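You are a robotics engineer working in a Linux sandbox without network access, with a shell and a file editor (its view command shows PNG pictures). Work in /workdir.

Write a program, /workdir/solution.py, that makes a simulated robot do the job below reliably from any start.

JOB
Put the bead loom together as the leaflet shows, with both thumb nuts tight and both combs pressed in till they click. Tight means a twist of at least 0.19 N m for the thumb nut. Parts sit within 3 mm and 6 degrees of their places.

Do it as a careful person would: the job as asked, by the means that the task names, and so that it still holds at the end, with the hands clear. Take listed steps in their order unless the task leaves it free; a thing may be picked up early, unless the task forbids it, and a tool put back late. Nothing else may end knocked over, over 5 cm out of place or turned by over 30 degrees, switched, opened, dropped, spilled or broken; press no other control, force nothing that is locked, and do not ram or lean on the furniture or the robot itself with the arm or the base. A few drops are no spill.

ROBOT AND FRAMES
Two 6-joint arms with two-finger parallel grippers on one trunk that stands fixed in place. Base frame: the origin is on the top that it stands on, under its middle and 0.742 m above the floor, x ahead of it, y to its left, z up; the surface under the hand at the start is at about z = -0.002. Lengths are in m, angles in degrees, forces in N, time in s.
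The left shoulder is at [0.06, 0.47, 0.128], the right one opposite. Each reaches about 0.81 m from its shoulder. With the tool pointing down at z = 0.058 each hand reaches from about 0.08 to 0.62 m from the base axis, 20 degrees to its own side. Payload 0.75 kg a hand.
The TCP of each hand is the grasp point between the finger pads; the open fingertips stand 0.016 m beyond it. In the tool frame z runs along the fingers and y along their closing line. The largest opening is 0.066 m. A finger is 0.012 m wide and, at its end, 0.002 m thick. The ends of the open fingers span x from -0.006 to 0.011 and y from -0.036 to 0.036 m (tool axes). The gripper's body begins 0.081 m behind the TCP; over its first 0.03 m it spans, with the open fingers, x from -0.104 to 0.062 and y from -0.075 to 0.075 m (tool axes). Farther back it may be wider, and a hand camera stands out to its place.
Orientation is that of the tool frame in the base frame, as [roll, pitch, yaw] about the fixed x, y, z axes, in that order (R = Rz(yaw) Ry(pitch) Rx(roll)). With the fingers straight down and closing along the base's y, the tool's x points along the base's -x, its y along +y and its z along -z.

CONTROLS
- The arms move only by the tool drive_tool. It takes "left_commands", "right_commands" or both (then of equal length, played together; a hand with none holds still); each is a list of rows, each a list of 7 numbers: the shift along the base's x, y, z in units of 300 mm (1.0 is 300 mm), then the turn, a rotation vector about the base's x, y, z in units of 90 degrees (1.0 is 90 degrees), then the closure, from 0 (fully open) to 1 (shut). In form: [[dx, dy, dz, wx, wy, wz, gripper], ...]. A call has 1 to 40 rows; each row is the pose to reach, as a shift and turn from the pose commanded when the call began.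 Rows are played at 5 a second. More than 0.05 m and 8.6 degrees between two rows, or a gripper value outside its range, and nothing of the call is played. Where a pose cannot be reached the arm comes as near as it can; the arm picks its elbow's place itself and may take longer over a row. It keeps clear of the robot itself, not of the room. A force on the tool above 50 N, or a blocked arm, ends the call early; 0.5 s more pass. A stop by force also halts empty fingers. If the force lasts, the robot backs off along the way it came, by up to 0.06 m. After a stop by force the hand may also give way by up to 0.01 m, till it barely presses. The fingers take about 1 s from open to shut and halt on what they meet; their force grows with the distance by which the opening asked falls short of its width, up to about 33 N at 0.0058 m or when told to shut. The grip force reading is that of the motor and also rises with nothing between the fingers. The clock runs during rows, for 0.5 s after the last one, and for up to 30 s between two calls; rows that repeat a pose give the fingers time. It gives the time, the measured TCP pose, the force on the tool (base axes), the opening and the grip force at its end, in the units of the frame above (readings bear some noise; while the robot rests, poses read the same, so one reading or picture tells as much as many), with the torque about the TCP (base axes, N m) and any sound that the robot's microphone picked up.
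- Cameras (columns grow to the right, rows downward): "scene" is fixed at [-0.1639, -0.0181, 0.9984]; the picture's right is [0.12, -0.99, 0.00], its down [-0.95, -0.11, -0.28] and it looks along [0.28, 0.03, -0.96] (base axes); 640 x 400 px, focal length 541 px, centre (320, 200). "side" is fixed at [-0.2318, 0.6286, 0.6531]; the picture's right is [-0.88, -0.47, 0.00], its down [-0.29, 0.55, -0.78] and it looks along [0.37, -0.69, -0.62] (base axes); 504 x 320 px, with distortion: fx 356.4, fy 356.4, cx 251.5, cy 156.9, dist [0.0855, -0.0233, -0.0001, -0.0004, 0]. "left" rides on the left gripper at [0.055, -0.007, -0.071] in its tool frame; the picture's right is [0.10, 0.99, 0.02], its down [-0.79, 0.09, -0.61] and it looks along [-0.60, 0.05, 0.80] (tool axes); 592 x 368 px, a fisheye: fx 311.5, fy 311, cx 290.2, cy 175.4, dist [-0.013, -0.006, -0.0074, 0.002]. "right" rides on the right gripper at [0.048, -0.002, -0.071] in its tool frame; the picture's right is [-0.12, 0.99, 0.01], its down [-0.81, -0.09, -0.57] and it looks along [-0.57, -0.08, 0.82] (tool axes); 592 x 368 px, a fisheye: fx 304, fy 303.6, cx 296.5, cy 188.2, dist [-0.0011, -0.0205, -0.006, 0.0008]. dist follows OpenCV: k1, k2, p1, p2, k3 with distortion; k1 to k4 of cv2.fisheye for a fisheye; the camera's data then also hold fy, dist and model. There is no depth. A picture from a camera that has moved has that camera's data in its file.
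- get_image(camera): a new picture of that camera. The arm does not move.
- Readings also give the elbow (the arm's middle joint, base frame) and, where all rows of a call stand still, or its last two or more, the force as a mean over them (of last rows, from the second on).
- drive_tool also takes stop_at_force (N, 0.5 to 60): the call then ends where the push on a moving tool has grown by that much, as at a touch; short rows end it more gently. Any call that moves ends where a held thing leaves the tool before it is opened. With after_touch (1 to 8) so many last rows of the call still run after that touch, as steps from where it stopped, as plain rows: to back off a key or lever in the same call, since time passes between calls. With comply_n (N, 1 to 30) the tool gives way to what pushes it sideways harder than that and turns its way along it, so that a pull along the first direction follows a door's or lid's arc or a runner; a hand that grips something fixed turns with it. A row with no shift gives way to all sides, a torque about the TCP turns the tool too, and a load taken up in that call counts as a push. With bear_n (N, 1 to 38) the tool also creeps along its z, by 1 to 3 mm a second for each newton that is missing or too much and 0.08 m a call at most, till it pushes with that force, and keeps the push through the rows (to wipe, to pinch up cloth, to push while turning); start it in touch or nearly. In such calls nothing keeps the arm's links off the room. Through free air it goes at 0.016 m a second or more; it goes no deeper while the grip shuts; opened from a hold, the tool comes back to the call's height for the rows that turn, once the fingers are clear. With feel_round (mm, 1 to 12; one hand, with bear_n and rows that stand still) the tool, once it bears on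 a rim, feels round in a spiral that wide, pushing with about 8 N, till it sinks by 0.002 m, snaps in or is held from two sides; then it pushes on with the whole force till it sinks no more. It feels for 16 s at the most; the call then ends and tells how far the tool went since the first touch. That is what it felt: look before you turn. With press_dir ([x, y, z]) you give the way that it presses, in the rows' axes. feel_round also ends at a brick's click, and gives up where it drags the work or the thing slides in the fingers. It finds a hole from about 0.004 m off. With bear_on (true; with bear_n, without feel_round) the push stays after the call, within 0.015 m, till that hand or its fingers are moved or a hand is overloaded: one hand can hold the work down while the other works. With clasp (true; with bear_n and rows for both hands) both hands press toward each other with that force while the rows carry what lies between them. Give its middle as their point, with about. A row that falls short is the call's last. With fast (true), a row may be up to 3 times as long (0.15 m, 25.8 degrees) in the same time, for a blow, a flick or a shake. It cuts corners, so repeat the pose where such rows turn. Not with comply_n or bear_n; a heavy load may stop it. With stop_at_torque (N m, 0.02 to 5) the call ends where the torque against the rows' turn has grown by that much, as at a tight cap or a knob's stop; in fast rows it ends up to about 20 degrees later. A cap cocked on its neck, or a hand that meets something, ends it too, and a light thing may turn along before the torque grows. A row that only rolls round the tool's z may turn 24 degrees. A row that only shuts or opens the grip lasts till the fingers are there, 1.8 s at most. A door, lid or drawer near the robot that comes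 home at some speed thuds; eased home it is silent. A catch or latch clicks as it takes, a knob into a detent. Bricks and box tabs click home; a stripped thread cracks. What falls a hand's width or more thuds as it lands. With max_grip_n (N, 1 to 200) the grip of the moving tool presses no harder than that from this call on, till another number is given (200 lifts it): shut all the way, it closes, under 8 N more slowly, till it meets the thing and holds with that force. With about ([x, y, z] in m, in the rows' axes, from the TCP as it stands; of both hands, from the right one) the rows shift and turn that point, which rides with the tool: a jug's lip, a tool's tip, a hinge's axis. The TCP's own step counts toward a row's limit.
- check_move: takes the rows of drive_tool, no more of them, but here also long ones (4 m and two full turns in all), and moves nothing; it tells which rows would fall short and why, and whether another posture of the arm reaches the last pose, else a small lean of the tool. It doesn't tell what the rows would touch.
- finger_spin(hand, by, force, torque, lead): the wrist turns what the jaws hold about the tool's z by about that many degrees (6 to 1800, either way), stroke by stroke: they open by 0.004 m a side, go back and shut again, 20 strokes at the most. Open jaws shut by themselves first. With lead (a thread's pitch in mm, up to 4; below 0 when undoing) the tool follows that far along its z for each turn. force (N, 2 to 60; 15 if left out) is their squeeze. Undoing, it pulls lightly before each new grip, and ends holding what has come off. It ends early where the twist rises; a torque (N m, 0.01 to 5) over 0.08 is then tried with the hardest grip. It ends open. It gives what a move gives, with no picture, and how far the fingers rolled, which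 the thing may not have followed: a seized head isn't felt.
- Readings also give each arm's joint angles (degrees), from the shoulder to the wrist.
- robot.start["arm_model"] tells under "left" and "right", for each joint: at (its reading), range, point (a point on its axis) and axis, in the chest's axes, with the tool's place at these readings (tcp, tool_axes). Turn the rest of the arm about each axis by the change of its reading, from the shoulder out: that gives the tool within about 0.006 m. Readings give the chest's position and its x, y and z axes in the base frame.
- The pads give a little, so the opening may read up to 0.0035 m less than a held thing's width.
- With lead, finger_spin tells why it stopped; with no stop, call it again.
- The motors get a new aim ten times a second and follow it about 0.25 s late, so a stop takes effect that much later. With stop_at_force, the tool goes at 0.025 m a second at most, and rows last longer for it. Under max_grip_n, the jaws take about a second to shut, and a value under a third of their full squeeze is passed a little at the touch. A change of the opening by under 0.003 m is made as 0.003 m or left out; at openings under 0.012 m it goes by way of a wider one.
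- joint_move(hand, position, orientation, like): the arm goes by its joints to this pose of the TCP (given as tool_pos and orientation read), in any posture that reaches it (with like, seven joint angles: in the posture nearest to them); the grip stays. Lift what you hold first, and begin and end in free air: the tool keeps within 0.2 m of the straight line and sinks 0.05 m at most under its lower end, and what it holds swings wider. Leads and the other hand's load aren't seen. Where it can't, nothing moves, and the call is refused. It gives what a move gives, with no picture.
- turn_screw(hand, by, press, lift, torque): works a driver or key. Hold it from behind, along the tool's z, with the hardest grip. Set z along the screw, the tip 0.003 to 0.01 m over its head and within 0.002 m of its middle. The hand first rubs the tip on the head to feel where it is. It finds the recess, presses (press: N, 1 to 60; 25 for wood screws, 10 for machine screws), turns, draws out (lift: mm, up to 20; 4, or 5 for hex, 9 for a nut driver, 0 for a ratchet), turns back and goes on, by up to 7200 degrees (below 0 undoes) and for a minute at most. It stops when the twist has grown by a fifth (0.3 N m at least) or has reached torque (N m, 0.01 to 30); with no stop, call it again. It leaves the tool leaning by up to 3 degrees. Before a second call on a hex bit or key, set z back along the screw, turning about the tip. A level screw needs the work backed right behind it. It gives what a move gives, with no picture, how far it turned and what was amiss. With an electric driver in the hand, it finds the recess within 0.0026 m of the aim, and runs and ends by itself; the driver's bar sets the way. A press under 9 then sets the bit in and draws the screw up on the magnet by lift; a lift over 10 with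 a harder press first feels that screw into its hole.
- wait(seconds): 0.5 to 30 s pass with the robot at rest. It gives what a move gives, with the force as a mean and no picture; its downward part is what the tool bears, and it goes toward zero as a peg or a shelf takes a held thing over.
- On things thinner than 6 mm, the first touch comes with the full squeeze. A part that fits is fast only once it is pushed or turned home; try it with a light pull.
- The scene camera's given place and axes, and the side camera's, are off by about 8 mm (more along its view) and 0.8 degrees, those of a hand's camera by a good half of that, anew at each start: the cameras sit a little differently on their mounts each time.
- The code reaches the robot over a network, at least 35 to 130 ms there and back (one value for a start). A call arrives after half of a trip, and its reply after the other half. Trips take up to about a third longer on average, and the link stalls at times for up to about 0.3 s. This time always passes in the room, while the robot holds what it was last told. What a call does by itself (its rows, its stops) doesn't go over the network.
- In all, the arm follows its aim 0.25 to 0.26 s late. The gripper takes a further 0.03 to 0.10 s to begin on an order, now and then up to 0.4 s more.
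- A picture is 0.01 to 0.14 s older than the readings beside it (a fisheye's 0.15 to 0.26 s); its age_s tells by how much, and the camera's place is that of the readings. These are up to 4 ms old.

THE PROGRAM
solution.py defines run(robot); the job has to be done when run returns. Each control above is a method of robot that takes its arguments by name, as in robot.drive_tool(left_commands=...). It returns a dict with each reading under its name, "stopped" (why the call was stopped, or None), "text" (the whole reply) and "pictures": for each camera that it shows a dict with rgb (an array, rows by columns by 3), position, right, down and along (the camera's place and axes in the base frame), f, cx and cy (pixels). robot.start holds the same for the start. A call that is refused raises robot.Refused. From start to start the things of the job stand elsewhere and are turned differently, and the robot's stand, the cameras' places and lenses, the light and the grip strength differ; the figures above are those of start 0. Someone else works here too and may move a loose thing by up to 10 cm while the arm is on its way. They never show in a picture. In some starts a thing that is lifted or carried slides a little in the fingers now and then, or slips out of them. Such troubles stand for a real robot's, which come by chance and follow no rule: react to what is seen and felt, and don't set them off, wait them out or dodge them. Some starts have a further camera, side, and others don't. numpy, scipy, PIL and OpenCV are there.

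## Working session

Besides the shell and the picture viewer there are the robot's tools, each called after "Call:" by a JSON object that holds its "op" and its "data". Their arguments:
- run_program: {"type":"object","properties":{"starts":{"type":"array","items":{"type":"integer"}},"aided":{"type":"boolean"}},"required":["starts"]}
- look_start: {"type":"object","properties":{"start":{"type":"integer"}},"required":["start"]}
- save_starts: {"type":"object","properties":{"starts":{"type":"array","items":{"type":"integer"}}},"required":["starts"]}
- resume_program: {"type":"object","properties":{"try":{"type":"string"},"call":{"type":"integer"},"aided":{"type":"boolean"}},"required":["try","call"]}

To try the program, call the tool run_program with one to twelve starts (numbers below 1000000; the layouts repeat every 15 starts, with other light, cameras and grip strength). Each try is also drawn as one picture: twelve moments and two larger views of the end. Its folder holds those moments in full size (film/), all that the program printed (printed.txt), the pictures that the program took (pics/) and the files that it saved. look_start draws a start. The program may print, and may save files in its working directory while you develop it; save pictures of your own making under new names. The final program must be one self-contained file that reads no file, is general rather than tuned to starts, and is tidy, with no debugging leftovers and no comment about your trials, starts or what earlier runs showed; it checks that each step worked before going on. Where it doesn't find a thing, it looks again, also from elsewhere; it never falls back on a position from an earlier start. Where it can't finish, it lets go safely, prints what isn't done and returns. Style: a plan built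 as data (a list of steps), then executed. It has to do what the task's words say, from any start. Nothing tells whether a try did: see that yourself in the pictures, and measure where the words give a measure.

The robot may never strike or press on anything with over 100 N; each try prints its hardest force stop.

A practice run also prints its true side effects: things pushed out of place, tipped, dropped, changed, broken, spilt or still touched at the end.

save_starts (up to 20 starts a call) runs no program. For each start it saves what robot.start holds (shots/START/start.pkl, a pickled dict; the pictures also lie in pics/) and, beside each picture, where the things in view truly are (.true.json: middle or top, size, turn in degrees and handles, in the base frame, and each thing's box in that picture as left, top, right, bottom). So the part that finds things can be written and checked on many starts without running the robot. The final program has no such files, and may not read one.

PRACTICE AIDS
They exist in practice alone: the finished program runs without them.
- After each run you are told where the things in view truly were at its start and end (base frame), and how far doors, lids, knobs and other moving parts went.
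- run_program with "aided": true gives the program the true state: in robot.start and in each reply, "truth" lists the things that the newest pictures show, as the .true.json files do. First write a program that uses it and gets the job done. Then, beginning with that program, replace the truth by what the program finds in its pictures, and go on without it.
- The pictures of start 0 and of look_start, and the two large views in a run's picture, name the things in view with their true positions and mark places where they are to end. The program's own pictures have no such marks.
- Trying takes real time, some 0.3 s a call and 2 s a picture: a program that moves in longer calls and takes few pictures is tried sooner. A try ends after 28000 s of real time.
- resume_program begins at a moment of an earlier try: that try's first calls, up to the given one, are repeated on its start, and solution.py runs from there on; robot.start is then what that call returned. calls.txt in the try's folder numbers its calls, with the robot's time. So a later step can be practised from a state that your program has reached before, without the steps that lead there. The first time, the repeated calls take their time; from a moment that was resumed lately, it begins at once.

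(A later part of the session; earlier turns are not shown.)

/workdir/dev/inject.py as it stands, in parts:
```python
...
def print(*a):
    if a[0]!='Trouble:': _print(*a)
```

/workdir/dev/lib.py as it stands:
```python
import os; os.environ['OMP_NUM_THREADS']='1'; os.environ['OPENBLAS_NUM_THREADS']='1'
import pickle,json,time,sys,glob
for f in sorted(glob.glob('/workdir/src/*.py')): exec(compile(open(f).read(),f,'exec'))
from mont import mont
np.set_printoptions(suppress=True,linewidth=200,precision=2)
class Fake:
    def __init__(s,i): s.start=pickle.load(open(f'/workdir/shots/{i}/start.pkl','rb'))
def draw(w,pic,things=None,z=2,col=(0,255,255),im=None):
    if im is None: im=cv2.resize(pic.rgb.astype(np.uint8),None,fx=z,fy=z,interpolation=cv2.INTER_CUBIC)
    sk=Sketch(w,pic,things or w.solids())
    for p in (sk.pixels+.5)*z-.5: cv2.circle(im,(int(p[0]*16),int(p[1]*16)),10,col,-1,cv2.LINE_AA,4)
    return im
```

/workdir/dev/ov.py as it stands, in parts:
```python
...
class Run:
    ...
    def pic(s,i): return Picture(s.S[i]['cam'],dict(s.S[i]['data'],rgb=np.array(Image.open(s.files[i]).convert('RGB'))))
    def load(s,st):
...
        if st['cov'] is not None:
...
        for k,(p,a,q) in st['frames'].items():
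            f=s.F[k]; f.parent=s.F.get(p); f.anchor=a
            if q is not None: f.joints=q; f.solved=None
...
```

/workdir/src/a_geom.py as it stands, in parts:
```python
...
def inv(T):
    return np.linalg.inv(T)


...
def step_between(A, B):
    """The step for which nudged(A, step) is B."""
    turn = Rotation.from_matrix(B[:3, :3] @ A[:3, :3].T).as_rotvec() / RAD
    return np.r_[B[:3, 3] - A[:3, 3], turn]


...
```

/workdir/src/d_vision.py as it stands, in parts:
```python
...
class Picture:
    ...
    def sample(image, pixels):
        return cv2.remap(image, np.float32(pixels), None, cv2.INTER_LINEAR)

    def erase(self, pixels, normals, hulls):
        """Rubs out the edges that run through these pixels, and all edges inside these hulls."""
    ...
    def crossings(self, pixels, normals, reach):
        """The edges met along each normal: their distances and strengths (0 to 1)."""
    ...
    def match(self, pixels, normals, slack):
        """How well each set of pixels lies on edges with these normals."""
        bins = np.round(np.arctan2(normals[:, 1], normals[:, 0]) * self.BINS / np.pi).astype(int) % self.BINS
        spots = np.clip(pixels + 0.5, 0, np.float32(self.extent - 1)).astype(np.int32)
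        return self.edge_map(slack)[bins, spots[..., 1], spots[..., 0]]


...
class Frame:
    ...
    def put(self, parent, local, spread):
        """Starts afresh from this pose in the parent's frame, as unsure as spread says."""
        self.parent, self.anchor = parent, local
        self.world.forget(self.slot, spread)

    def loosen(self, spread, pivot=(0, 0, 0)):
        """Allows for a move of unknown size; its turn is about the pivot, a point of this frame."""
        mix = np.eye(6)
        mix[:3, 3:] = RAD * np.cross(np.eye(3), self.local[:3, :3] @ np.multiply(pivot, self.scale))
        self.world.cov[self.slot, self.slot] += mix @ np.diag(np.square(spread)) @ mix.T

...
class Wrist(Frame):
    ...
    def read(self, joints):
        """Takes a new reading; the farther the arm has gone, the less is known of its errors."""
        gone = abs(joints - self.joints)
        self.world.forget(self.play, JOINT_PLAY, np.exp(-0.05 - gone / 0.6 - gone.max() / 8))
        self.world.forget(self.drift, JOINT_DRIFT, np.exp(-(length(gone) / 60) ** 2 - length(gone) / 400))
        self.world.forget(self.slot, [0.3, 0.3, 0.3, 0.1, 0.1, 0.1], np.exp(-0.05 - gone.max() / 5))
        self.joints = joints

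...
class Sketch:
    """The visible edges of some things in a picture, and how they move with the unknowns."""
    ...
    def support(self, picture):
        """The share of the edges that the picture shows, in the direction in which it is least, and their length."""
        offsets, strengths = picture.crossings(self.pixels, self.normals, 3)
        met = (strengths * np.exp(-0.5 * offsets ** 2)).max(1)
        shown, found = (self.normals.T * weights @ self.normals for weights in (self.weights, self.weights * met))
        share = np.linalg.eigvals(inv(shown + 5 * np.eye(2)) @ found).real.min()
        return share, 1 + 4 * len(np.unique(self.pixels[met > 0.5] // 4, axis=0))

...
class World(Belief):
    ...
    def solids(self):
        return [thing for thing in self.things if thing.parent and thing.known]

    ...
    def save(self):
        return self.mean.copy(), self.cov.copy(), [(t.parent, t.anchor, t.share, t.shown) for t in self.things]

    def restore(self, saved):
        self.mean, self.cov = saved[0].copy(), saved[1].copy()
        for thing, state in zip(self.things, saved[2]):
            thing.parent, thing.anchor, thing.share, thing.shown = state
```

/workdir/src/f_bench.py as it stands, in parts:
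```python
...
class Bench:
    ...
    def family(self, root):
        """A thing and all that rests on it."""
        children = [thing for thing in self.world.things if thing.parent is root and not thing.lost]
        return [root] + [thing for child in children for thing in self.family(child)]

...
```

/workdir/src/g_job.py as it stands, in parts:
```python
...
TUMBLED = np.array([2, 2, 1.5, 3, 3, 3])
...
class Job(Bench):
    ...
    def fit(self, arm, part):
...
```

```bash
cd /workdir && cat src/d_vision.py
```

```text
# ---------------------------------------------------------------- pictures

class Picture:
    """One camera picture: its lens, its colours and its edges."""

    BINS = 8

    def __init__(self, camera, data):
        self.camera = camera
        self.rgb = np.asarray(data["rgb"], np.float32)
        self.extent = np.array(self.rgb.shape[1::-1])
        self.given = pose(np.multiply(data["position"], 1000))
        self.given[:3, :3] = Rotation.from_matrix(np.c_[data["right"], data["down"], data["along"]]).as_matrix()
        self.focal = np.array([data["f"], data.get("fy", data["f"])])
        self.centre = np.array([data["cx"], data["cy"]])
        self.fisheye = data.get("model") == "fisheye"
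        self.dist = np.r_[data.get("dist", []), np.zeros(5)]
        mix = np.float32([[0.4, 0.45, 0.15], [0.6, 0, -0.6], [0.35, -0.7, 0.35]])
        smooth = cv2.GaussianBlur(self.rgb @ mix.T, (0, 0), 0.6)
        light = cv2.GaussianBlur(smooth[..., 0], (0, 0), 8)[..., None] + 40
        self.slopes = [cv2.Scharr(smooth, -1, *order) / (32 * light) for order in ((1, 0), (0, 1))]
        self.faint = max(0.012, 2.2 * float(np.median(length(self.slopes[0][::3, ::3]))))
        self.maps = {}

    def project(self, points):
        """Pixels of points that are given in the camera's frame."""
        k = self.dist
        if self.fisheye:
            angle = np.minimum(np.arctan2(length(points[:, :2]), points[:, 2]), 1.35)
            plane = unit(points[:, :2]) * (angle * np.polyval([*k[3::-1], 1], angle ** 2))[:, None]
        else:
            plane = points[:, :2] / np.maximum(points[:, 2:], 1)
            square = np.minimum(length(plane) ** 2, 1.5)
            plane = plane * np.polyval([k[4], k[1], k[0], 1], square)[:, None]
        return plane * self.focal + self.centre

    def shows(self, pixels):
        inside = np.all((pixels > 4) & (pixels < self.extent - 5), axis=1)
        return inside & (length((pixels - self.centre) / self.focal) < (0.9 if self.fisheye else 9))

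    @staticmethod
    def sample(image, pixels):
        return cv2.remap(image, np.float32(pixels), None, cv2.INTER_LINEAR)

    def erase(self, pixels, normals, hulls):
        """Rubs out the edges that run through these pixels, and all edges inside these hulls."""
        mask = np.zeros(self.rgb.shape[:2], np.uint8)
        along = normals[:, ::-1] * [3, -3]
        cv2.polylines(mask, np.int32(np.stack([pixels - along, pixels + along], axis=1) + 0.5), False, 1, 3)
        for hull in hulls:
            cv2.fillConvexPoly(mask, cv2.convexHull(np.int32(hull)), 1)
        self.slopes, self.maps = [slope * (mask == 0)[..., None] for slope in self.slopes], {}

    def crossings(self, pixels, normals, reach):
        """The edges met along each normal: their distances and strengths (0 to 1)."""
        steps = np.arange(-reach - 0.5, reach + 0.6, 0.5)
        line = pixels[:, None] + steps[:, None] * normals[:, None]
        aside = (normals[:, ::-1] * [1.5, -1.5])[:, None]
        slope = length(sum(self.sample(image, line + k * aside) * normals[:, axis, None, None]
                           for axis, image in enumerate(self.slopes) for k in (-1, 0, 1))) / 3
        before, here, after = slope[:, :-2], slope[:, 1:-1], slope[:, 2:]
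        peak = (here > before) & (here >= after)
        fine = np.where(peak, 0.25 * (after - before) / np.maximum(2 * here - before - after, 1e-9), 0)
        rival = cv2.dilate(here, np.ones((1, 11), np.uint8))
        strength = here ** 2 / (here ** 2 + self.faint ** 2) * np.sqrt(here / (rival + 1e-9))
        return steps[1:-1] + fine, peak * strength

    def edge_map(self, slack):
        """For each direction, how well an edge is met within slack pixels, less what chance gives."""
        if slack not in self.maps:
            maps = []
            size = 2 * int(slack) + 1
            for angle in np.arange(self.BINS) * np.pi / self.BINS:
                c, s = float(np.cos(angle)), float(np.sin(angle))
                if (0, angle) not in self.maps:
                    across, along = (cv2.blur(cv2.transform((a * self.slopes[0] + b * self.slopes[1]) ** 2,
                                                            np.ones((1, 3))), (3, 3)) for a, b in ((c, s), (-s, c)))
                    self.maps[0, angle] = across / (across + 4 * along + (1.7 * self.faint) ** 2)
                near = cv2.dilate(self.maps[0, angle], cv2.getStructuringElement(cv2.MORPH_ELLIPSE, (size, size)))
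                near = cv2.GaussianBlur(near, (0, 0), 0.3 + 0.6 * slack) - 0.5 * cv2.blur(near, (41, 41))
                near[[0, -1]] = near[:, [0, -1]] = 0.1
                maps.append(near)
            self.maps[slack] = np.array(maps)
        return self.maps[slack]

    def match(self, pixels, normals, slack):
        """How well each set of pixels lies on edges with these normals."""
        bins = np.round(np.arctan2(normals[:, 1], normals[:, 0]) * self.BINS / np.pi).astype(int) % self.BINS
        spots = np.clip(pixels + 0.5, 0, np.float32(self.extent - 1)).astype(np.int32)
        return self.edge_map(slack)[bins, spots[..., 1], spots[..., 0]]


# ---------------------------------------------------------------- what is known

class Frame:
    """A pose that hangs on a parent, with six unknown numbers of correction in the filter."""

    def __init__(self, world, shape=None, name="", sized=False):
        self.world, self.shape, self.name, self.sized = world, shape, name, sized
        self.slot = world.allot(np.zeros(6))
        self.parent, self.anchor = None, np.eye(4)
        self.share = self.shown = 0
        self.lost = False

    def put(self, parent, local, spread):
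        """Starts afresh from this pose in the parent's frame, as unsure as spread says."""
        self.parent, self.anchor = parent, local
        self.world.forget(self.slot, spread)

    def loosen(self, spread, pivot=(0, 0, 0)):
        """Allows for a move of unknown size; its turn is about the pivot, a point of this frame."""
        mix = np.eye(6)
        mix[:3, 3:] = RAD * np.cross(np.eye(3), self.local[:3, :3] @ np.multiply(pivot, self.scale))
        self.world.cov[self.slot, self.slot] += mix @ np.diag(np.square(spread)) @ mix.T

    @property
    def known(self):
        return not self.lost and (self.parent is None or self.parent.known)

    @property
    def middle(self):
        return apply(self.pose, self.shape.middle * self.scale)

    @property
    def points(self):
        """Points on the shape's edges, in this frame and at true size."""
        return self.shape.outline(np.full(3, 500))[0][::3] * self.scale

    @property
    def scale(self):
        return self.world.size if self.sized else 1.0

    @property
    def local(self):
        return nudged(self.anchor, self.world.mean[self.slot])

    @property
    def pose(self):
        return self.locate()[0]

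    def at(self, local):
        """The base frame's view of a pose that is given in this frame, at nominal size."""
        T = local.copy()
        T[:3, 3] *= self.scale
        return self.pose @ T

    def view(self, T):
        """The inverse of at."""
        local = inv(self.pose) @ T
        local[:3, 3] /= self.scale
        return local

    def locate(self):
        """The pose, and its twist for each unknown of the filter."""
        local = self.local
        outer, twists = np.eye(4), np.zeros((6, len(self.world.mean)))
        if self.parent:
            outer, twists = self.parent.locate()
            if self.parent.sized:
                twists[:3, 0] += outer[:3, :3] @ local[:3, 3]
                local[:3, 3] *= self.world.size
        T = outer @ local
        twists[:, self.slot] = free_twists(outer[:3, :3], T[:3, 3])
        return T, twists


class Wrist(Frame):
    """The true place of a tool: its reading, moved by the joints' unknown errors."""

    def __init__(self, world, chain):
        super().__init__(world)
        self.chain = chain
        self.offsets = world.allot([1.5, 1.5, 1.5, 2.5, 2.5, 2.5])
        self.drift = world.allot(JOINT_DRIFT)
        self.play = world.allot(JOINT_PLAY)
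        self.joints, self.solved, self.twists = chain.zero, None, None

    def read(self, joints):
        """Takes a new reading; the farther the arm has gone, the less is known of its errors."""
        gone = abs(joints - self.joints)
        self.world.forget(self.play, JOINT_PLAY, np.exp(-0.05 - gone / 0.6 - gone.max() / 8))
        self.world.forget(self.drift, JOINT_DRIFT, np.exp(-(length(gone) / 60) ** 2 - length(gone) / 400))
        self.world.forget(self.slot, [0.3, 0.3, 0.3, 0.1, 0.1, 0.1], np.exp(-0.05 - gone.max() / 5))
        self.joints = joints

    @property
    def errors(self):
        return sum(self.world.mean[slot] for slot in (self.offsets, self.drift, self.play))

    def locate(self):
        joints = self.joints + self.errors
        if not np.array_equal(joints, self.solved):
            self.solved, (self.anchor, self.twists) = joints, self.chain.forward(joints)
        T, twists = super().locate()
        for slot in (self.offsets, self.drift, self.play):
            twists[:, slot] = self.twists
        return T, twists

    def joints_for(self, T, near, *how):
        """The joint readings at which the tool truly has this pose."""
        return self.chain.solve(nudged(T, -self.world.mean[self.slot]), near + self.errors, *how) - self.errors


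class Sketch:
    """The visible edges of some things in a picture, and how they move with the unknowns."""

    def __init__(self, world, picture, things):
        camera, camera_twists = world.cameras[picture.camera].locate()
        eye, back = camera[:3, 3], inv(camera)
        parts, self.motions = [], []
        for index, thing in enumerate(things):
            T, twists = thing.locate()
            points, steps, numbers = thing.shape.outline(apply(inv(T), eye) / thing.scale)
            arms = points @ T[:3, :3].T
            parts.append((T[:3, 3] + arms * thing.scale, steps @ T[:3, :3].T * thing.scale, arms * thing.sized,
                          numbers + 200 * index, np.full(len(points), index), np.arange(len(points))))
            self.motions.append(twists - camera_twists)
        columns = [np.concatenate(column) for column in zip(*parts)]
        points, owners = columns[0], columns[4]
        seen = picture.shows(picture.project(apply(back, points)))
        for other in world.solids():
            into = inv(other.pose)
            own = owners[seen] == (things.index(other) if other in things else -1)
            margin = np.where(own, -0.15, -0.15 if other.sized else 0.5)[:, None]
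            lifted = points[seen] + unit(eye - points[seen]) * np.where(own, 0, 1.5)[:, None]
            seen[seen] = ~other.shape.hides(apply(into, eye) / other.scale, apply(into, lifted) / other.scale, margin)
        self.points, steps, self.growth, self.edges, self.owners, self.index = [column[seen] for column in columns]
        self.pixels = picture.project(apply(back, self.points))
        self.lens = np.stack([picture.project(apply(back, self.points + 0.01 * axis)) - self.pixels
                              for axis in np.eye(3)], axis=2) / 0.01
        tangents = np.einsum("nij,nj->ni", self.lens, steps)
        self.normals = unit(tangents[:, ::-1] * [1, -1])
        self.weights = np.minimum(length(tangents) / 4, 1.5)

    def support(self, picture):
        """The share of the edges that the picture shows, in the direction in which it is least, and their length."""
        offsets, strengths = picture.crossings(self.pixels, self.normals, 3)
        met = (strengths * np.exp(-0.5 * offsets ** 2)).max(1)
        shown, found = (self.normals.T * weights @ self.normals for weights in (self.weights, self.weights * met))
        share = np.linalg.eigvals(inv(shown + 5 * np.eye(2)) @ found).real.min()
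        return share, 1 + 4 * len(np.unique(self.pixels[met > 0.5] // 4, axis=0))

    def rates(self, directions):
        """How far each pixel moves along its direction for a unit of each unknown."""
        pull = np.einsum("nij,ni->nj", self.lens, np.broadcast_to(directions, self.pixels.shape))
        wrench = np.hstack([pull, np.cross(self.points, pull)])
        rates = np.vstack([wrench[self.owners == index] @ motion for index, motion in enumerate(self.motions)])
        rates[:, 0] += (pull * self.growth).sum(1)
        return rates


class Belief:
    """The mean and covariance of some unknowns."""

    def __init__(self):
        self.mean, self.cov = np.zeros(0), np.zeros((0, 0))

    def allot(self, spread):
        slot = slice(len(self.mean), len(self.mean) + len(spread))
        self.mean, self.cov = np.pad(self.mean, (0, len(spread))), np.pad(self.cov, (0, len(spread)))
        self.forget(slot, spread)
        return slot

    def forget(self, slot, spread, keep=0.0):
        """Lets some unknowns fade toward zero with this spread; keep is the share that stays."""
        keep = np.broadcast_to(keep, len(spread))
        self.mean[slot] *= keep
        self.cov[slot] *= keep[:, None]
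        self.cov[:, slot] *= keep
        self.cov[slot, slot] += np.diag((1 - keep ** 2) * np.square(spread) + 1e-8)


class World(Belief):
    """The filter of all places and errors. Its first unknown is the parts' size."""

    def __init__(self):
        super().__init__()
        self.allot([0.06])
        self.cameras, self.things = {}, []
        self.random = np.random.default_rng(0)

    @property
    def size(self):
        return 1 + self.mean[0]

    def solids(self):
        return [thing for thing in self.things if thing.parent and thing.known]

    def guesses(self, picture, things, root, count):
        """Likely corrections, in units of the spread, from a search that goes from coarse to fine."""
        sketch = Sketch(self, picture, things)
        if len(sketch.pixels) < 8:
            return []
        _, sizes, ways = np.linalg.svd(sketch.rates(sketch.normals) @ root, full_matrices=False)
        sizes = sizes / np.sqrt(len(sketch.pixels))
        if sizes[0] < 1.2:
            return []
        ways, sizes = ways[sizes > 0.3][:9], sizes[sizes > 0.3][:9]
        total = np.cumsum(sketch.weights)
        some = np.searchsorted(total, np.linspace(0, total[-1], 160, endpoint=False))
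        basis = np.stack([sketch.rates(axis)[some] @ root @ ways.T for axis in np.eye(2)], axis=1)
        basis, pixels = np.float32(basis.reshape(-1, len(sizes)).T), np.float32(sketch.pixels[some])
        slacks = [6, 3, 1.5, 0.7]
        while len(slacks) > 1 and np.prod(1 + 2 * sizes / slacks[1]) < 5000:
            slacks.pop(0)
        tries = int(np.clip(8 * np.prod(1 + 2 * sizes / slacks[0]), 500, 30000))
        crowd = 1.2 * self.random.standard_normal((tries, len(sizes)))

        def merit(trials, slack):
            moved = pixels + (np.float32(trials) @ basis).reshape(len(trials), -1, 2)
            return picture.match(moved, sketch.normals[some], slack).mean(1) - 0.003 * (trials ** 2).sum(1)

        crowd = crowd[np.argsort(-merit(crowd, slacks[0]))[:60]]
        for slack in np.repeat(slacks, 3):
            noise = self.random.standard_normal((len(crowd), 24, len(sizes))) * np.minimum(0.5 * slack / sizes, 0.5)
            noise[:, 0] = 0
            trials = crowd[:, None] + noise
            merits = merit(trials.reshape(-1, len(sizes)), slack).reshape(len(crowd), -1)
            order = np.argsort(-merits.max(1))[:max(20, int(0.85 * len(crowd)))]
            crowd = trials[order, merits.argmax(1)[order]]
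        best = []
        for guess in crowd:
            if all(length((guess - other) * sizes) > 2 for other in best):
                best.append(guess)
        return [guess @ ways for guess in best[:count]]

    def settle(self, picture, things, prior, root, guess):
        """Pulls the model's edges onto the picture's, starting from a guess."""
        information = np.eye(len(guess))
        for widths in ((2.0, 1.6, 1.3), (1.1, 0.9, 0.8), (0.7, 0.7)):
            self.mean, origin = prior + root @ guess, guess
            sketch = Sketch(self, picture, things)
            if len(sketch.pixels) < 8:
                return -np.inf, 0 * guess, np.eye(len(guess)), np.zeros((2, len(things)))
            rates = sketch.rates(sketch.normals) @ root
            offsets, strengths = picture.crossings(sketch.pixels, sketch.normals, round(2.5 * widths[0]) + 1)
            for width in widths:
                odds = strengths * np.exp(-0.5 * ((offsets - (rates @ (guess - origin))[:, None]) / width) ** 2)
                goals = (odds * offsets).sum(1) / (odds.sum(1) + 1e-9)
                trust = sketch.weights * odds.sum(1) / (odds.sum(1) + 0.25)
                weights = trust / (0.5 * width ** 2 + 0.03 * np.bincount(sketch.edges, trust)[sketch.edges])
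                information = np.eye(len(guess)) + rates.T @ (rates * weights[:, None])
                guess = np.linalg.solve(information, rates.T @ (weights * (goals + rates @ origin)))
        met, shown = (np.bincount(sketch.owners, w, len(things)) for w in (sketch.weights * odds.max(1), sketch.weights))
        merit = (met.sum() + 3) / (shown.sum() + 15) - 0.003 * min(guess @ guess, 20 + 0.3 * guess @ guess)
        self.last = sketch, goals, trust, weights  #DEV
        return merit, guess, information, np.array([met / (shown + 1e-9), shown])

    def fit(self, picture, things, least=0.4, enough=0.6, count=3):
        """Corrects the filter by these things' edges, if enough are met; notes each one's share met."""
        prior, root = self.mean.copy(), np.linalg.cholesky(self.cov + 1e-10 * np.eye(len(self.cov)))
        results, guess = [self.settle(picture, things, prior, root, 0 * prior)], 0 * prior
        for spread in (1, 0.5, 0.3):
            self.mean = prior + root @ guess
            starts = [guess + spread * start for start in self.guesses(picture, things, spread * root, count)]
            results += [self.settle(picture, things, prior, root, start) for start in starts]
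            merit, guess, information, (shares, shown) = max(results, key=lambda result: result[0])
            if merit > enough:
                break
        self.mean = prior
        if merit > least:
            self.mean = prior + root @ guess
            self.cov = root @ np.linalg.solve(information, root.T)
        for thing, share, amount in zip(things, shares, shown):
            thing.share, thing.shown = share * (merit > least), amount
        self.report = merit, shares, shown, guess @ guess  #DEV
        return merit

    def save(self):
        return self.mean.copy(), self.cov.copy(), [(t.parent, t.anchor, t.share, t.shown) for t in self.things]

    def restore(self, saved):
        self.mean, self.cov = saved[0].copy(), saved[1].copy()
        for thing, state in zip(self.things, saved[2]):
            thing.parent, thing.anchor, thing.share, thing.shown = state
```

```bash
cd /workdir && python3 dev/br.py 016_start43 "INJECT right comb" "STEP fit left comb" T | cut -c1-700 | grep -v "^TROUBLE" | head -14
```

```text
INJECT right comb | <comb 106,-111,54 -123 90> | 
STEP fit right comb | P39 | look right comb 0.3 3 | P40 | likely 0.3 [-20.0 -6.4 7.7] | P41 | close [(0.2, 112), (0.1, 112), (0.1, 112), (0.1, 68), (0.1, 90)] | likely 0.2 [1.4 -2.1 8.7] | P42 | close [(0.2, 112), (0.2, 90), (0.1, 112), (0.1, 112), (0.1, 112)] | P43 | P44 | P45 | P46 | P47 | 
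STEP fit right comb | P48 | look right comb 0.3 3 | P49 | likely 0.3 [0.1 -1.2 9.7] | P50 | close [(0.2, 90), (0.2, 68), (0.1, 112), (0.1, 112), (0.1, 112)] | likely 0.2 [-16.7 -18.1 10.1] | P51 | close [(0.1, 90), (0.0, 90), (0.0, 112), (0.0, 0), (-0.0, 90)] | P52 | P53 | P54 | P55 | P56 | 
STEP fit right comb | P57 | look right comb 0.4 3 | P58 | likely 0.3 [-2.1 0.7 7.8] | P59 | close [(0.2, 112), (0.2, 90), (0.2, 112), (0.2, 90), (0.1, 68)] | likely 0.2 [-17.9 -17.6 9.9] | P60 | close [(0.1, 112), (0.0, 90), (0.0, 112), (0.0, 0), (-0.0, 68)] | P61 | P62 | P63 | P64 | P65 | 
STEP fit right comb | P66 | look right comb 0.4 3 | P67 | likely 0.3 [-21.2 -18.1 10.9] | P68 | close [(0.2, 90), (0.1, 112), (0.1, 90), (0.1, 90), (0.0, 112)] | likely 0.3 [-1.0 2.3 7.0] | P69 | close [(0.2, 112), (0.2, 112), (0.2, 90), (0.1, 90), (0.1, 112)] | P70 | P71 | P72 | P73 | likely 0.3 [105.8 -118.2 65.6] | P74 | close [(-0.0, 68), (-0.1, 90), (-0.1, 90), (-0.1, 112), (-0.1, 0)] | P75 | 
STEP fit right comb | P76 | look right comb 0.4 3 | P77 | likely 0.3 [-0.6 2.5 5.9] | P78 | close [(0.1, 90), (0.1, 112), (0.1, 68), (0.1, 112), (0.1, 90)] | likely 0.2 [-18.2 -16.7 8.8] | P79 | close [(0.2, 90), (0.2, 90), (0.1, 112), (0.1, 112), (0.0, 0)] | P80 | P81 | P82 | P83 | P84 | 
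STEP click right comb | P85 | look right comb 0.3 3 | P86 | likely 0.3 [-19.6 -19.9 11.3] | P87 | close [(0.2, 112), (0.2, 90), (0.1, 0), (0.1, 90), (0.1, 68)] | likely 0.2 [-0.8 0.4 6.3] | P88 | close [(0.2, 90), (0.2, 112), (0.1, 112), (0.1, 90), (0.1, 0)] | P89 | P90 | P91 | P92 | likely 0.2 [105.3 -118.5 66.3] | P93 | close [(-0.0, 68), (-0.0, 112), (-0.0, 90), (-0.0, 90), (-0.1, 68)] | P94 | 
STEP click right comb | P95 | look right comb 0.4 3 | P96 | likely 0.3 [-19.6 -20.1 11.4] | P97 | close [(0.1, 90), (0.1, 0), (0.1, 112), (0.1, 90), (0.0, 112)] | likely 0.2 [-0.1 -0.4 6.9] | P98 | close [(0.2, 90), (0.1, 112), (0.1, 112), (0.1, 68), (0.1, 90)] | P99 | P100 | P101 | P102 | P103 | likely 0.2 [133.6 364.9 26.2] | P104 | close [(0.4, 68), (0.2, 90), (0.2, 112), (0.2, 112), (0.2, 112)] | P105 | close [(0.4, 68), (0.4, 68), (0.2, 0), (0.2, 112), (0.2, 112)] | FOUND [146.4 381.0 19.6] -7.4 66.5 | c | chose 38.3 -7.4 35.8 0.0 | c | chose 38.3 -7.4 35.8 0.0 | <base 160,29,26 -107 0> | <end 188,123,53 73 0> | <end 132,-65,53 -106 0> | <nut 175,80,43 64 0> | <comb 108,-106,54 -123 90>
STEP click right comb | <base 161,26,26 -107 0> | <end 189,120,53 73 0> | <end 132,-67,53 -107 0> | <nut 176,77,43 82 0> | <comb 108,-109,54 -124 90> | <nut 145,-25,43 72 0> | P107 | likely 0.2 [134.0 369.7 23.9] | P108 | close [(0.4, 68), (0.2, 112), (0.2, 112), (0.2, 112), (0.2, 112)] | P109 | close [(0.4, 68), (0.2, 68), (0.2, 0), (0.2, 112), (0.2, 0)] | FOUND [143.2 380.0 21.1] -6.6 66.2 | c | chose 38.0 -6.6 35.5 0.0 | c | chose 38.0 -6.6 35.5 0.0 | <base 161,28,26 -107 0> | <end 189,122,53 73 0> | <end 132,-66,53 -107 0> | <nut 176,79,43 82 0> | <comb 108,-107,54 -124 90> | <nut 145,-23,43 72 0> | P110 | look right comb 0.0 3 | 
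STEP click right comb | <base 161,29,26 -107 0> | <end 189,122,53 74 0> | <end 133,-64,53 -107 0> | <nut 177,81,43 93 0> | <comb 109,-106,54 -124 90> | <nut 146,-22,43 72 0> | 348: F -5.5 ['right hand out of reach, approached as far as the arm can: row 6 (row 6: joint 5 at its | P111 | 350: F -2.5 ['right hand out of reach, approached as far as the arm can: row 1 (row 1: joint 5 at its | P112 | 352: F 3.7 ['right hand out of reach, approached as far as the arm can: row 1 (row 1: joint 5 at its | P113 | 354: F 2.9 ['right hand out of reach, approached as far as the arm can: row 1 (row 1: joint 5 at its | P114 | 356: F 2.2 ['right hand out of reach, approached as far as the arm can: row 1 (row
STEP click right comb | 360 drive_tool {'right_commands': 32} REFUSED row 8 steps farther than a row can; nothing moved | 
STEP click right comb | 361 drive_tool {'right_commands': 32} REFUSED row 8 steps farther than a row can; nothing moved | 
```

```bash
cd /workdir && python3 dev/br.py 016_start48 "INJECT left nut" "GAVE UP" T | cut -c1-600 | grep -v "^TROUBLE" | head -5; echo;  python3 dev/br.py 016_start48 "INJECT left comb" "GAVE UP" T | cut -c1-500 | grep -v "^TROUBLE" | head -4; echo; for r in 40 48; do python3 dev/br.py 016_start$r "INJECT right roller" "GAVE UP" T | cut -c1-500 | grep -v "^TROUBLE" | head -2; done; python3 dev/br.py 016_start48 "STEP" "XXXX" B | grep -o -e "STEP [a-z ]*" -e "<base[^>]*>" | tr '\n' ' ' | cut -c1-2500
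```

```text
INJECT left nut | <roller 175,327,16 -83 6> | <comb 101,246,17 4 15> | <nut 204,309,13 -120 180> | <board 179,285,5 -86 0> | 
STEP fit left nut | P32 | likely 0.4 [204.1 307.4 10.2] | P33 | close [(0.6, 180), (0.5, 180), (0.5, 0), (0.3, 49), (0.3, 49)] | P34 | close [(0.4, 180), (0.4, 0), (0.3, 49), (0.2, 90), (0.2, 49)] | FOUND [203.0 308.1 14.2] 177.5 179.2 | c | chose 0.6 -32.5 39.5 0.0 | c | chose 0.6 -32.5 39.5 0.0 | <leaflet 420,-12,127 -91 0> | P35 | look left nut 0.5 3 | P36 | look left nut 0.4 3 | 
STEP fit left nut | P37 | likely 0.5 [206.1 306.7 8.4] | P38 | close [(0.7, 180), (0.6, 180), (0.5, 0), (0.5, 0), (0.5, 0)] | P39 | close [(0.5, 180), (0.4, 0), (0.4, 49), (0.3, 49), (0.3, 90)] | FOUND [203.4 308.2 13.7] -2.8 179.8 | c | chose 0.7 -32.8 38.9 0.0 | c | chose 0.7 -32.8 38.9 0.0 | P40 | look left nut 0.5 3 | P41 | look left nut 0.4 3 | 
STEP fit left nut | P42 | likely 0.5 [203.7 307.5 9.1] | P43 | close [(0.7, 180), (0.5, 0), (0.4, 49), (0.4, 49), (0.3, 49)] | P44 | close [(0.4, 0), (0.4, 180), (0.3, 49), (0.3, 49), (0.3, 49)] | FOUND [203.3 307.9 12.7] 176.7 179.7 | c | chose 11.5 -33.4 38.7 1.1 | c | chose 11.5 -33.4 38.7 1.1 | P45 | look left nut 0.5 3 | P46 | look left nut 0.4 3 | 
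STEP fit left nut | P47 | likely 0.5 [205.2 307.7 8.6] | P48 | close [(0.6, 180), (0.5, 0), (0.4, 0), (0.3, 0), (0.3, 90)] | P49 | close [(0.5, 180), (0.5, 0), (0.5, 0), (0.4, 180), (0.4, 0)] | FOUND [203.0 308.6 14.9] -3.9 179.5 | c | chose 7.0 -33.9 39.4 0.7 | c | chose 7.0 -33.9 39.4 0.7 | <leaflet 420,-13,127 -92 0> | P50 | look left nut 0.5 3 | P51 | look left nut 0.4 3 | 

INJECT left comb | <comb 104,161,6 74 180> | 
STEP fit left comb | P67 | look left comb 0.5 3 | BERTH 0.5 140.7 [-1.0 3.3 0.6 -0.6 20.8 0.2] | c | chose 54.2 -6.7 20.6 0.0 | P68 | look left comb 0.5 3 | P69 | look left comb 0.4 3 | 
STEP fit left comb | P70 | look left comb 0.5 3 | BERTH 0.6 130.2 [-3.0 -1.2 -5.0 -11.0 20.0 2.8] | c | chose 78.0 -5.9 22.8 2.0 | P71 | look left comb 0.5 3 | P72 | look left comb 0.5 3 | <base 195,7,19 -97 0> | <end 205,96,44 84 0> | <end 184,-82,44 -97 0> | <comb 184,-88,77 -97 0> | <nut 189,-41,34 -34 0> | 
STEP fit left comb | P73 | look left comb 0.5 3 | BERTH 0.6 131.2 [-3.7 0.8 -4.8 7.8 23.2 -1.1] | c | chose 80.3 -6.2 24.4 2.0 | P74 | look left comb 0.5 3 | P75 | look left comb 0.5 3 | <base 194,1,19 -97 0> | <end 205,90,44 84 0> | <end 184,-88,44 -97 0> | <comb 183,-94,77 -97 0> | <nut 188,-47,34 -34 0> | 

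INJECT right roller | <roller 206,-77,60 -75 34> | <comb 195,-74,40 20 90> | 
STEP fit right roller | P91 | look right roller 0.2 3 | P92 | likely 0.2 [206.0 -72.3 61.6] | P93 | close [(0.2, 18), (0.2, 18), (0.2, 18), (0.1, 0), (0.1, 0)] | P94 | P95 | P96 | P97 | P98 | 
INJECT right roller | <roller 179,-123,64 -101 11> | 
STEP fit right roller | P113 | look right roller 0.4 3 | P114 | likely 0.3 [181.2 -125.2 65.6] | P115 | close [(0.3, 0), (0.2, 0), (0.2, 18), (0.2, 18), (0.2, 18)] | P116 | close [(0.3, 0), (0.3, 0), (0.3, 0), (0.3, 18), (0.3, 0)] | P117 | P118 | P119 | P120 | P121 | 
STEP fit right end  <base 195,12,19 -97 0> <base 195,13,19 -97 0> STEP fit left end  STEP fit right nut  STEP fit right nut  <base 195,14,20 -97 0> <base 195,14,19 -97 0> STEP fit left nut  STEP fit left nut  STEP fit left nut  STEP fit left nut  STEP fit left nut  STEP fit left nut  STEP fit right comb  STEP fit left comb  STEP fit left comb  STEP fit left comb  <base 195,7,19 -97 0> STEP fit left comb  <base 194,1,19 -97 0> STEP fit left comb  STEP fit left comb  <base 194,-4,19 -97 0> STEP click left comb  STEP click left comb  STEP click left comb  <base 193,-10,19 -97 0> STEP click left comb  STEP click left comb  STEP click left comb  STEP fit right roller  STEP fit right roller  STEP fit right roller  STEP fit right roller  STEP fit right roller  STEP fit right roller  STEP fit left roller  <base 194,-11,19 -97 0> STEP fit right spool  
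```

```bash
cd /workdir/dev && cat ov.py | head -40; python3 ov.py 016_start48 "[35,36]" b && cp /tmp/m.jpg /tmp/m1.jpg && python3 ov.py 016_start43 "[104,105]" b && python3 -c "
from PIL import Image
a,b=Image.open('/tmp/m1.jpg'),Image.open('/tmp/m.jpg'); print(a.size,b.size)
c=Image.new('RGB',(max(a.width,b.width),a.height+b.height)); c.paste(a,(0,0)); c.paste(b,(0,a.height)); c.save('/tmp/m.jpg')"
```

```text
from lib import *
from PIL import Image
class Run:
    def __init__(s,run):
        s.dir=sorted(glob.glob(f'/workdir/runs/*{run}'))[-1]; s.start,s.S=pickle.load(open(s.dir+'/snap.pkl','rb'))
        for c,p in s.start['pictures'].items(): p['rgb']=np.array(Image.open(f'{s.dir}/pics/000_{c}.png').convert('RGB'))
        s.files=sorted((f for f in glob.glob(s.dir+'/pics/*.png') if '/000_' not in f),key=lambda f:int(os.path.basename(f).split('_')[0]))
        s.job=j=Job(s); s.w=w=j.world
        t=[x for x in json.load(open(f"/workdir/shots/{int(s.dir.split('start')[-1])%15}/pics/000_scene.true.json"))['things'] if 'leaf' in x['name']][0]
        j.leaflet.put(j.table,flat(t['centre'][0]*1e3,t['centre'][1]*1e3,0,t['yaw']+90)@flat(-96.5),np.zeros(6))
        s.F={f.slot.start:f for f in w.things+list(w.cameras.values())+[j.table]+[a.wrist for a in j.arms.values()]}
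        s.n={f.name:f for f in w.things}
    def pic(s,i): return Picture(s.S[i]['cam'],dict(s.S[i]['data'],rgb=np.array(Image.open(s.files[i]).convert('RGB'))))
    def load(s,st):
        w=s.w; n=len(st['mean']); w.mean=np.pad(st['mean'],(0,len(w.mean)-n))
        if st['cov'] is not None:
            L=np.zeros((len(w.mean),)*2); L[np.tril_indices(n)]=st['cov']; w.cov=L@L.T
        for k,(p,a,q) in st['frames'].items():
            f=s.F[k]; f.parent=s.F.get(p); f.anchor=a
            if q is not None: f.joints=q; f.solved=None
    def after(s,i):
        while 'after' not in s.S[i]: i-=1
        s.load(s.S[i]['after'])
if __name__=='__main__':
    r=Run(sys.argv[1]); idx=list(eval(sys.argv[2])); ims=[]; mode=sys.argv[3] if len(sys.argv)>3 else ''
    for i in idx:
        p=r.pic(i)
        if 'after' in r.S[i] and 'r' not in mode:
            r.load(r.S[i]['fits'][0][1] if 'b' in mode else r.S[i]['after']); im=draw(r.w,p)
        else: im=cv2.resize(p.rgb.astype(np.uint8),None,fx=2,fy=2,interpolation=cv2.INTER_CUBIC)
        ims.append(im[60:500,300:880] if 'z' in mode else im)
    mont(ims,min(len(ims),3 if len(ims)!=4 else 2),'/tmp/m.jpg',1 if 'z' in mode else .55,labels=idx)
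(1302, 405) (1302, 405)
```

View /tmp/m.jpg

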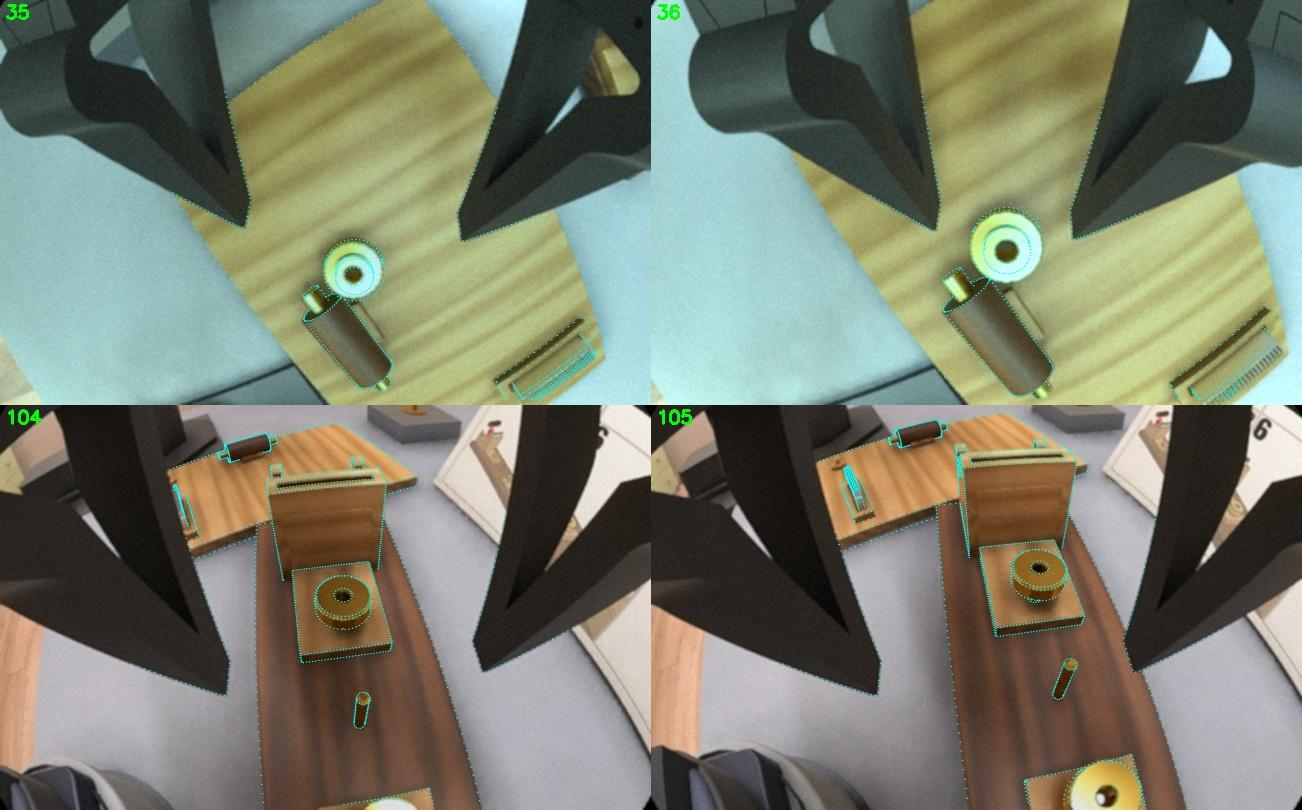

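```bash
cd /workdir/dev && python3 -c "
from ov import *
r=Run('016_start48')
for i in (35,36):
    p=r.pic(i); r.load(r.S[i]['fits'][0][1]); n=r.n['left nut']; n.lost=False
    sk=Sketch(r.w,p,[n]); c=p.sample(p.rgb,sk.pixels[None])[0]; o,s=p.crossings(sk.pixels,sk.normals,3)
    met=(s*np.exp(-.5*o**2/2)).max(1)
    for e in np.unique(sk.edges//4): m=sk.edges//4==e; print(i,e,m.sum(),c[m].mean(0).round(),met[m].mean().round(2))
"; grep -h "look .* nut" ../runs/015*/trace.txt | awk '{print $5}' | sort -n | head -20 | tr '\n' ' '; echo; grep -h "look .* nut" ../runs/016*/trace.txt | awk '{print $5}' | sort -n | head -40 | tr '\n' ' '; echo;  for k in comb roller spool end; do for r in 015 016; do echo -n "$k $r: "; grep -h "look .* $k" ../runs/$r*/trace.txt | awk '{print $5}' | sort -n | python3 -c "import sys,numpy as n; a=n.array([float(x) for x in sys.stdin]); print(len(a), n.percentile(a,[0,5,25,50]).round(2))"; done; done
```

```text
35 0 48 [185. 242. 226.] 0.26
35 1 25 [157. 198. 155.] 0.67
35 2 48 [126. 136.  82.] 0.56
35 3 24 [111. 112.  58.] 0.57
35 5 16 [144. 178. 157.] 0.51
35 7 14 [158. 191. 146.] 0.49
36 0 48 [198. 248. 213.] 0.4
36 1 25 [175. 216. 150.] 0.63
36 2 48 [133. 144.  91.] 0.61
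36 3 19 [117. 118.  75.] 0.51
36 5 16 [158. 192. 148.] 0.88
36 7 14 [162. 185. 133.] 0.37
-0.05 0.44 0.46 0.47 0.47 0.48 0.48 0.49 0.5 0.51 0.51 0.51 0.51 0.52 0.52 0.53 0.53 0.54 0.54 0.55 
0.0 0.0 0.21 0.37 0.37 0.38 0.38 0.39 0.43 0.44 0.45 0.45 0.45 0.45 0.46 0.46 0.47 0.48 0.48 0.49 0.49 0.5 0.5 0.52 0.52 0.52 0.52 0.53 0.53 0.53 0.53 0.53 0.54 0.54 0.54 0.54 0.54 0.54 0.54 0.54 
comb 015: 144 [0.57 0.65 0.72 0.76]
comb 016: 152 [0.   0.34 0.49 0.72]
roller 015: 150 [0.5  0.6  0.66 0.71]
roller 016: 140 [0.25 0.39 0.64 0.7 ]
spool 015: 72 [0.55 0.62 0.67 0.7 ]
spool 016: 85 [0.14 0.6  0.67 0.7 ]
end 015: 157 [0.59 0.64 0.67 0.69]
end 016: 149 [0.16 0.6  0.67 0.7 ]
```

```bash
cd /workdir && python3 dev/br.py 016_start48 "pic 70$" "pic 74$" vT | cut -c1-330; cd dev && python3 ov.py 016_start48 "[71,72]" b
```

```text
P70 | look left comb 0.5 3 | BERTH 0.6 130.2 [-3.0 -1.2 -5.0 -11.0 20.0 2.8] | c | chose 78.0 -5.9 22.8 2.0 | 
309:12 (198.5,135.1,137.4) F(1,-3,5) M0.0 w65.6  | P71 | look left comb 0.5 3 | 
311:4 (203.0,122.8,110.9) F(-6,9,-1) M-0.02 w21.2  | P72 | look left comb 0.5 3 | 
313:3 (205.1,118.5,102.6) F(0,-2,5) M-0.01 w21.2  | 
314:5 (206.0,115.5,90.5) F(-0,-1,6) M-0.02 w14.4  | 
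315:1 max_grip_n=200 (207.2,114.9,90.4) F(2,-2,6) M-0.02 w0.0  | <base 195,7,19 -97 0> | <end 205,96,44 84 0> | <end 184,-82,44 -97 0> | <comb 184,-88,77 -97 0> | <nut 189,-41,34 -34 0> | 
TROUBLE the fingers missed the left comb | 
STEP fit left comb | 
316:1 (206.7,114.3,89.9) F(1,1,2) M0.05 w8.0  | 
317:6 (203.8,119.6,123.0) F(-1,0,-8) M-0.01 w8.0  | 
318:1 (204.5,118.9,124.5) F(1,-4,-3) M-0.07 w65.6  | 
319:17 (186.2,132.5,153.0) F(-4,10,-4) M0.01 w65.6  | P73 | look left comb 0.5 3 | BERTH 0.6 131.2 [-3.7 0.8 -4.8 7.8 23.2 -1.1] | c | chose 80.3 -6.2 24.4 2.0 | 
322:11 (221.6,127.5,137.4) F(1,-2,5) M-0.12 w65.6 
```

View /tmp/m.jpg

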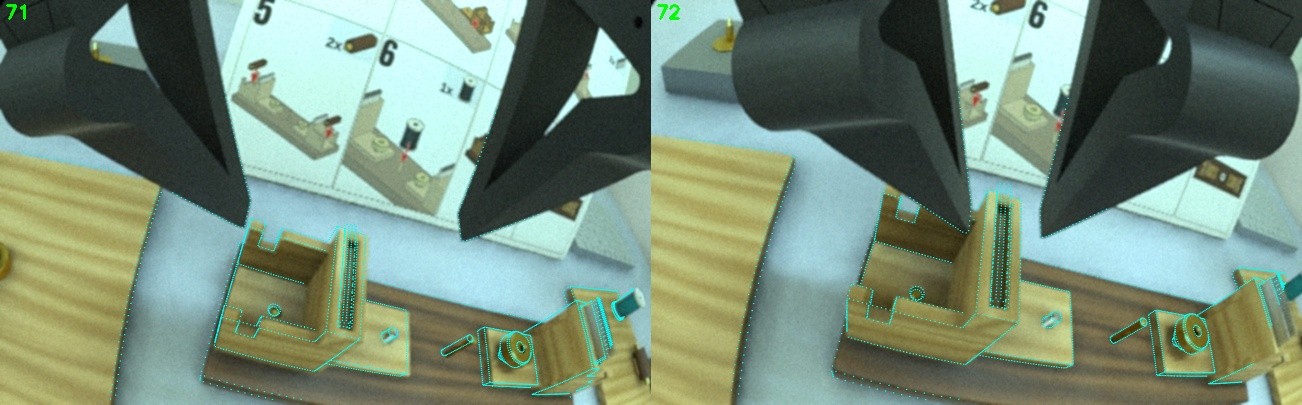

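```bash
cd /workdir/dev && cat > t10.py <<'E'
from ov import *
import re
for d in sorted(glob.glob('/workdir/runs/01[456]_*')):
    L=open(d+'/trace.txt').read().split('\n'); r=None; seen={}
    for i,l in enumerate(L):
        m=re.match(r'\s*# look (\w+) (end|nut|comb|roller|spool) (\S+)',l)
        if not m: continue
        j=max(k for k in range(i) if ' image ' in L[k]); s=max([k for k in range(i) if '# STEP' in L[k]]+[0])
        if any('chose' in x or '# look' in x for x in L[s:i]) or 'TROUBLE' not in L[s-1]: continue
        name=m.group(1)+' '+m.group(2); seen[name]=seen.get(name,0)+1
        if seen[name]>2: continue
        n=int(L[j].split()[-1]); r=r or Run(d.split('/')[-1]); job=r.job; w=r.w
        F=r.S[n]['fits']
        if len(F)<2: continue
        try:
            r.load(F[0][1]); p=r.pic(n); part=r.n[name]
            for t in w.things: t.lost=t.name not in F[0][0] and t.name!='finger'
            w.fit(p,job.family(job.table)[1:])
            pp,a,_=F[1][1]['frames'][part.slot.start]; parent=r.F[pp]
        except KeyError: continue
        known, back = Sketch(w, p, w.solids()), inv(w.cameras[p.camera].pose)
        p.erase(known.pixels,known.normals,[])
        part.put(parent,a,[0.5, 0.5, 0.5 + 0.6 * part.kind.perch, 0.5, 0.5, 0.5]); part.lost=False; part.share=0
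        out=[]; b=w.save()
        for k in (0,1,2.5):
            w.restore(b); part.loosen(k*TUMBLED,part.shape.middle); w.fit(p,[part],least=.1); sk=Sketch(w,p,[part])
            out.append(f"{part.share:.2f}/{sk.support(p)[0]:.2f}")
        print(d[-11:],n,name,parent.name,m.group(3),'BERTH' if 'BERTH' in L[i+1] else '-',*out,step_between(a,part.local).round())
E
python3 t10.py 2>&1 | tail -50
```

```text
014_start22 102 left end base 0.55 - 0.00/0.00 0.25/0.25 0.30/0.32 [ -6.   3. -10.  -5.   6.   0.]
014_start25 98 left end base 0.53 - 0.20/0.18 0.25/0.26 0.23/0.24 [-5.  7. -3.  9.  1. -9.]
014_start26 146 left end base 0.52 - 0.00/0.00 0.24/0.24 0.24/0.22 [ 18.   5.  -3.   0. -15.  -0.]
014_start26 154 left end base 0.5 - 0.21/0.16 0.26/0.26 0.26/0.23 [-3.  4.  5.  0. 13. -0.]
016_start39 12 left end left board 0.16 - 0.18/0.18 0.18/0.18 0.23/0.26 [ -3. -12.   3. -10.  -6.  -3.]
016_start39 25 right nut right board 0.53 BERTH 0.54/0.61 0.61/0.66 0.60/0.66 [ 4.  2. -4.  3. -8. -0.]
016_start40 33 left nut left end 0.6 BERTH 0.54/0.55 0.55/0.54 0.54/0.54 [-1. -0.  0.  0.  4.  0.]
016_start40 37 right comb right end 0.45 - 0.00/0.02 0.29/0.03 0.38/0.03 [ -9.  -2. -12.   3.  20.  -1.]
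016_start40 44 right comb right end 0.46 - 0.10/0.02 0.28/0.07 0.38/0.07 [ 1. -8. -0. -8. 15.  2.]
016_start40 91 right roller right end 0.25 - 0.24/0.25 0.31/0.28 0.56/0.48 [  1.  -0.  16. -31.   0.   1.]
016_start40 99 right roller right end 0.3 - 0.25/0.24 0.33/0.27 0.33/0.31 [-0. -4. 14. -9.  0. -9.]
016_start40 141 right spool base 0.66 BERTH 0.64/0.63 0.64/0.63 0.64/0.63 [ 0. -0.  1. -1. -2. -0.]
016_start41 20 right nut right end 0.6 BERTH 0.59/0.59 0.59/0.59 0.59/0.59 [-0.  0. -0.  1.  0.  0.]
016_start42 3 right end right board 0.2 - 0.00/0.11 0.26/0.22 0.24/0.16 [  9.  -0.  -2.   4. -15.  -1.]
016_start42 68 left roller left board 0.83 BERTH 0.86/0.70 0.86/0.70 0.86/0.70 [ 1.  0.  1. -0.  0.  0.]
016_start43 39 right comb right end 0.34 - 0.19/0.13 0.27/0.08 0.48/0.08 [-4. -4. -5. -5. 27.  1.]
016_start43 48 right comb right end 0.32 - 0.20/0.12 0.32/0.07 0.35/0.07 [10. -0.  2.  1. -3. -0.]
016_start43 119 left comb left board 0.49 BERTH 0.49/0.53 0.58/0.54 0.58/0.55 [ 2.  1.  1.  2. -8.  1.]
016_start44 7 right end base 0.21 - 0.16/0.16 0.23/0.14 0.26/0.15 [ 0.  1.  5.  1. 10. -4.]
016_start44 84 left roller left end 0.54 BERTH 0.33/0.14 0.48/0.45 0.48/0.45 [-1. -5. -0. -2.  0. -0.]
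016_start45 5 right end right board 0.69 BERTH 0.54/0.60 0.73/0.69 0.73/0.69 [-0. -1.  1. -0. -0. -5.]
016_start46 36 left nut left end 0.21 - 0.12/0.12 0.24/0.21 0.26/0.23 [ 2.  9. -0. 13. -0.  0.]
016_start47 84 right spool base 0.18 - 0.16/0.13 0.22/0.18 0.25/0.21 [ 7. -1.  3. -4. -4. -0.]
016_start48 67 left comb left end 0.46 BERTH 0.12/0.03 0.23/0.07 0.28/0.06 [ 2.  6. -0.  6. 18. -3.]
016_start48 70 left comb left end 0.49 BERTH 0.12/0.03 0.23/0.08 0.29/0.05 [ 2.  8.  3.  7. 20. -3.]
016_start48 113 right roller right end 0.38 - 0.14/0.09 0.43/0.31 0.49/0.39 [ -8. -12.  -9.   0.   0.  -3.]
016_start48 122 right roller right end 0.37 - 0.15/0.08 0.40/0.32 0.50/0.41 [ -7. -11.  -7.   0.  -0.  -3.]
```

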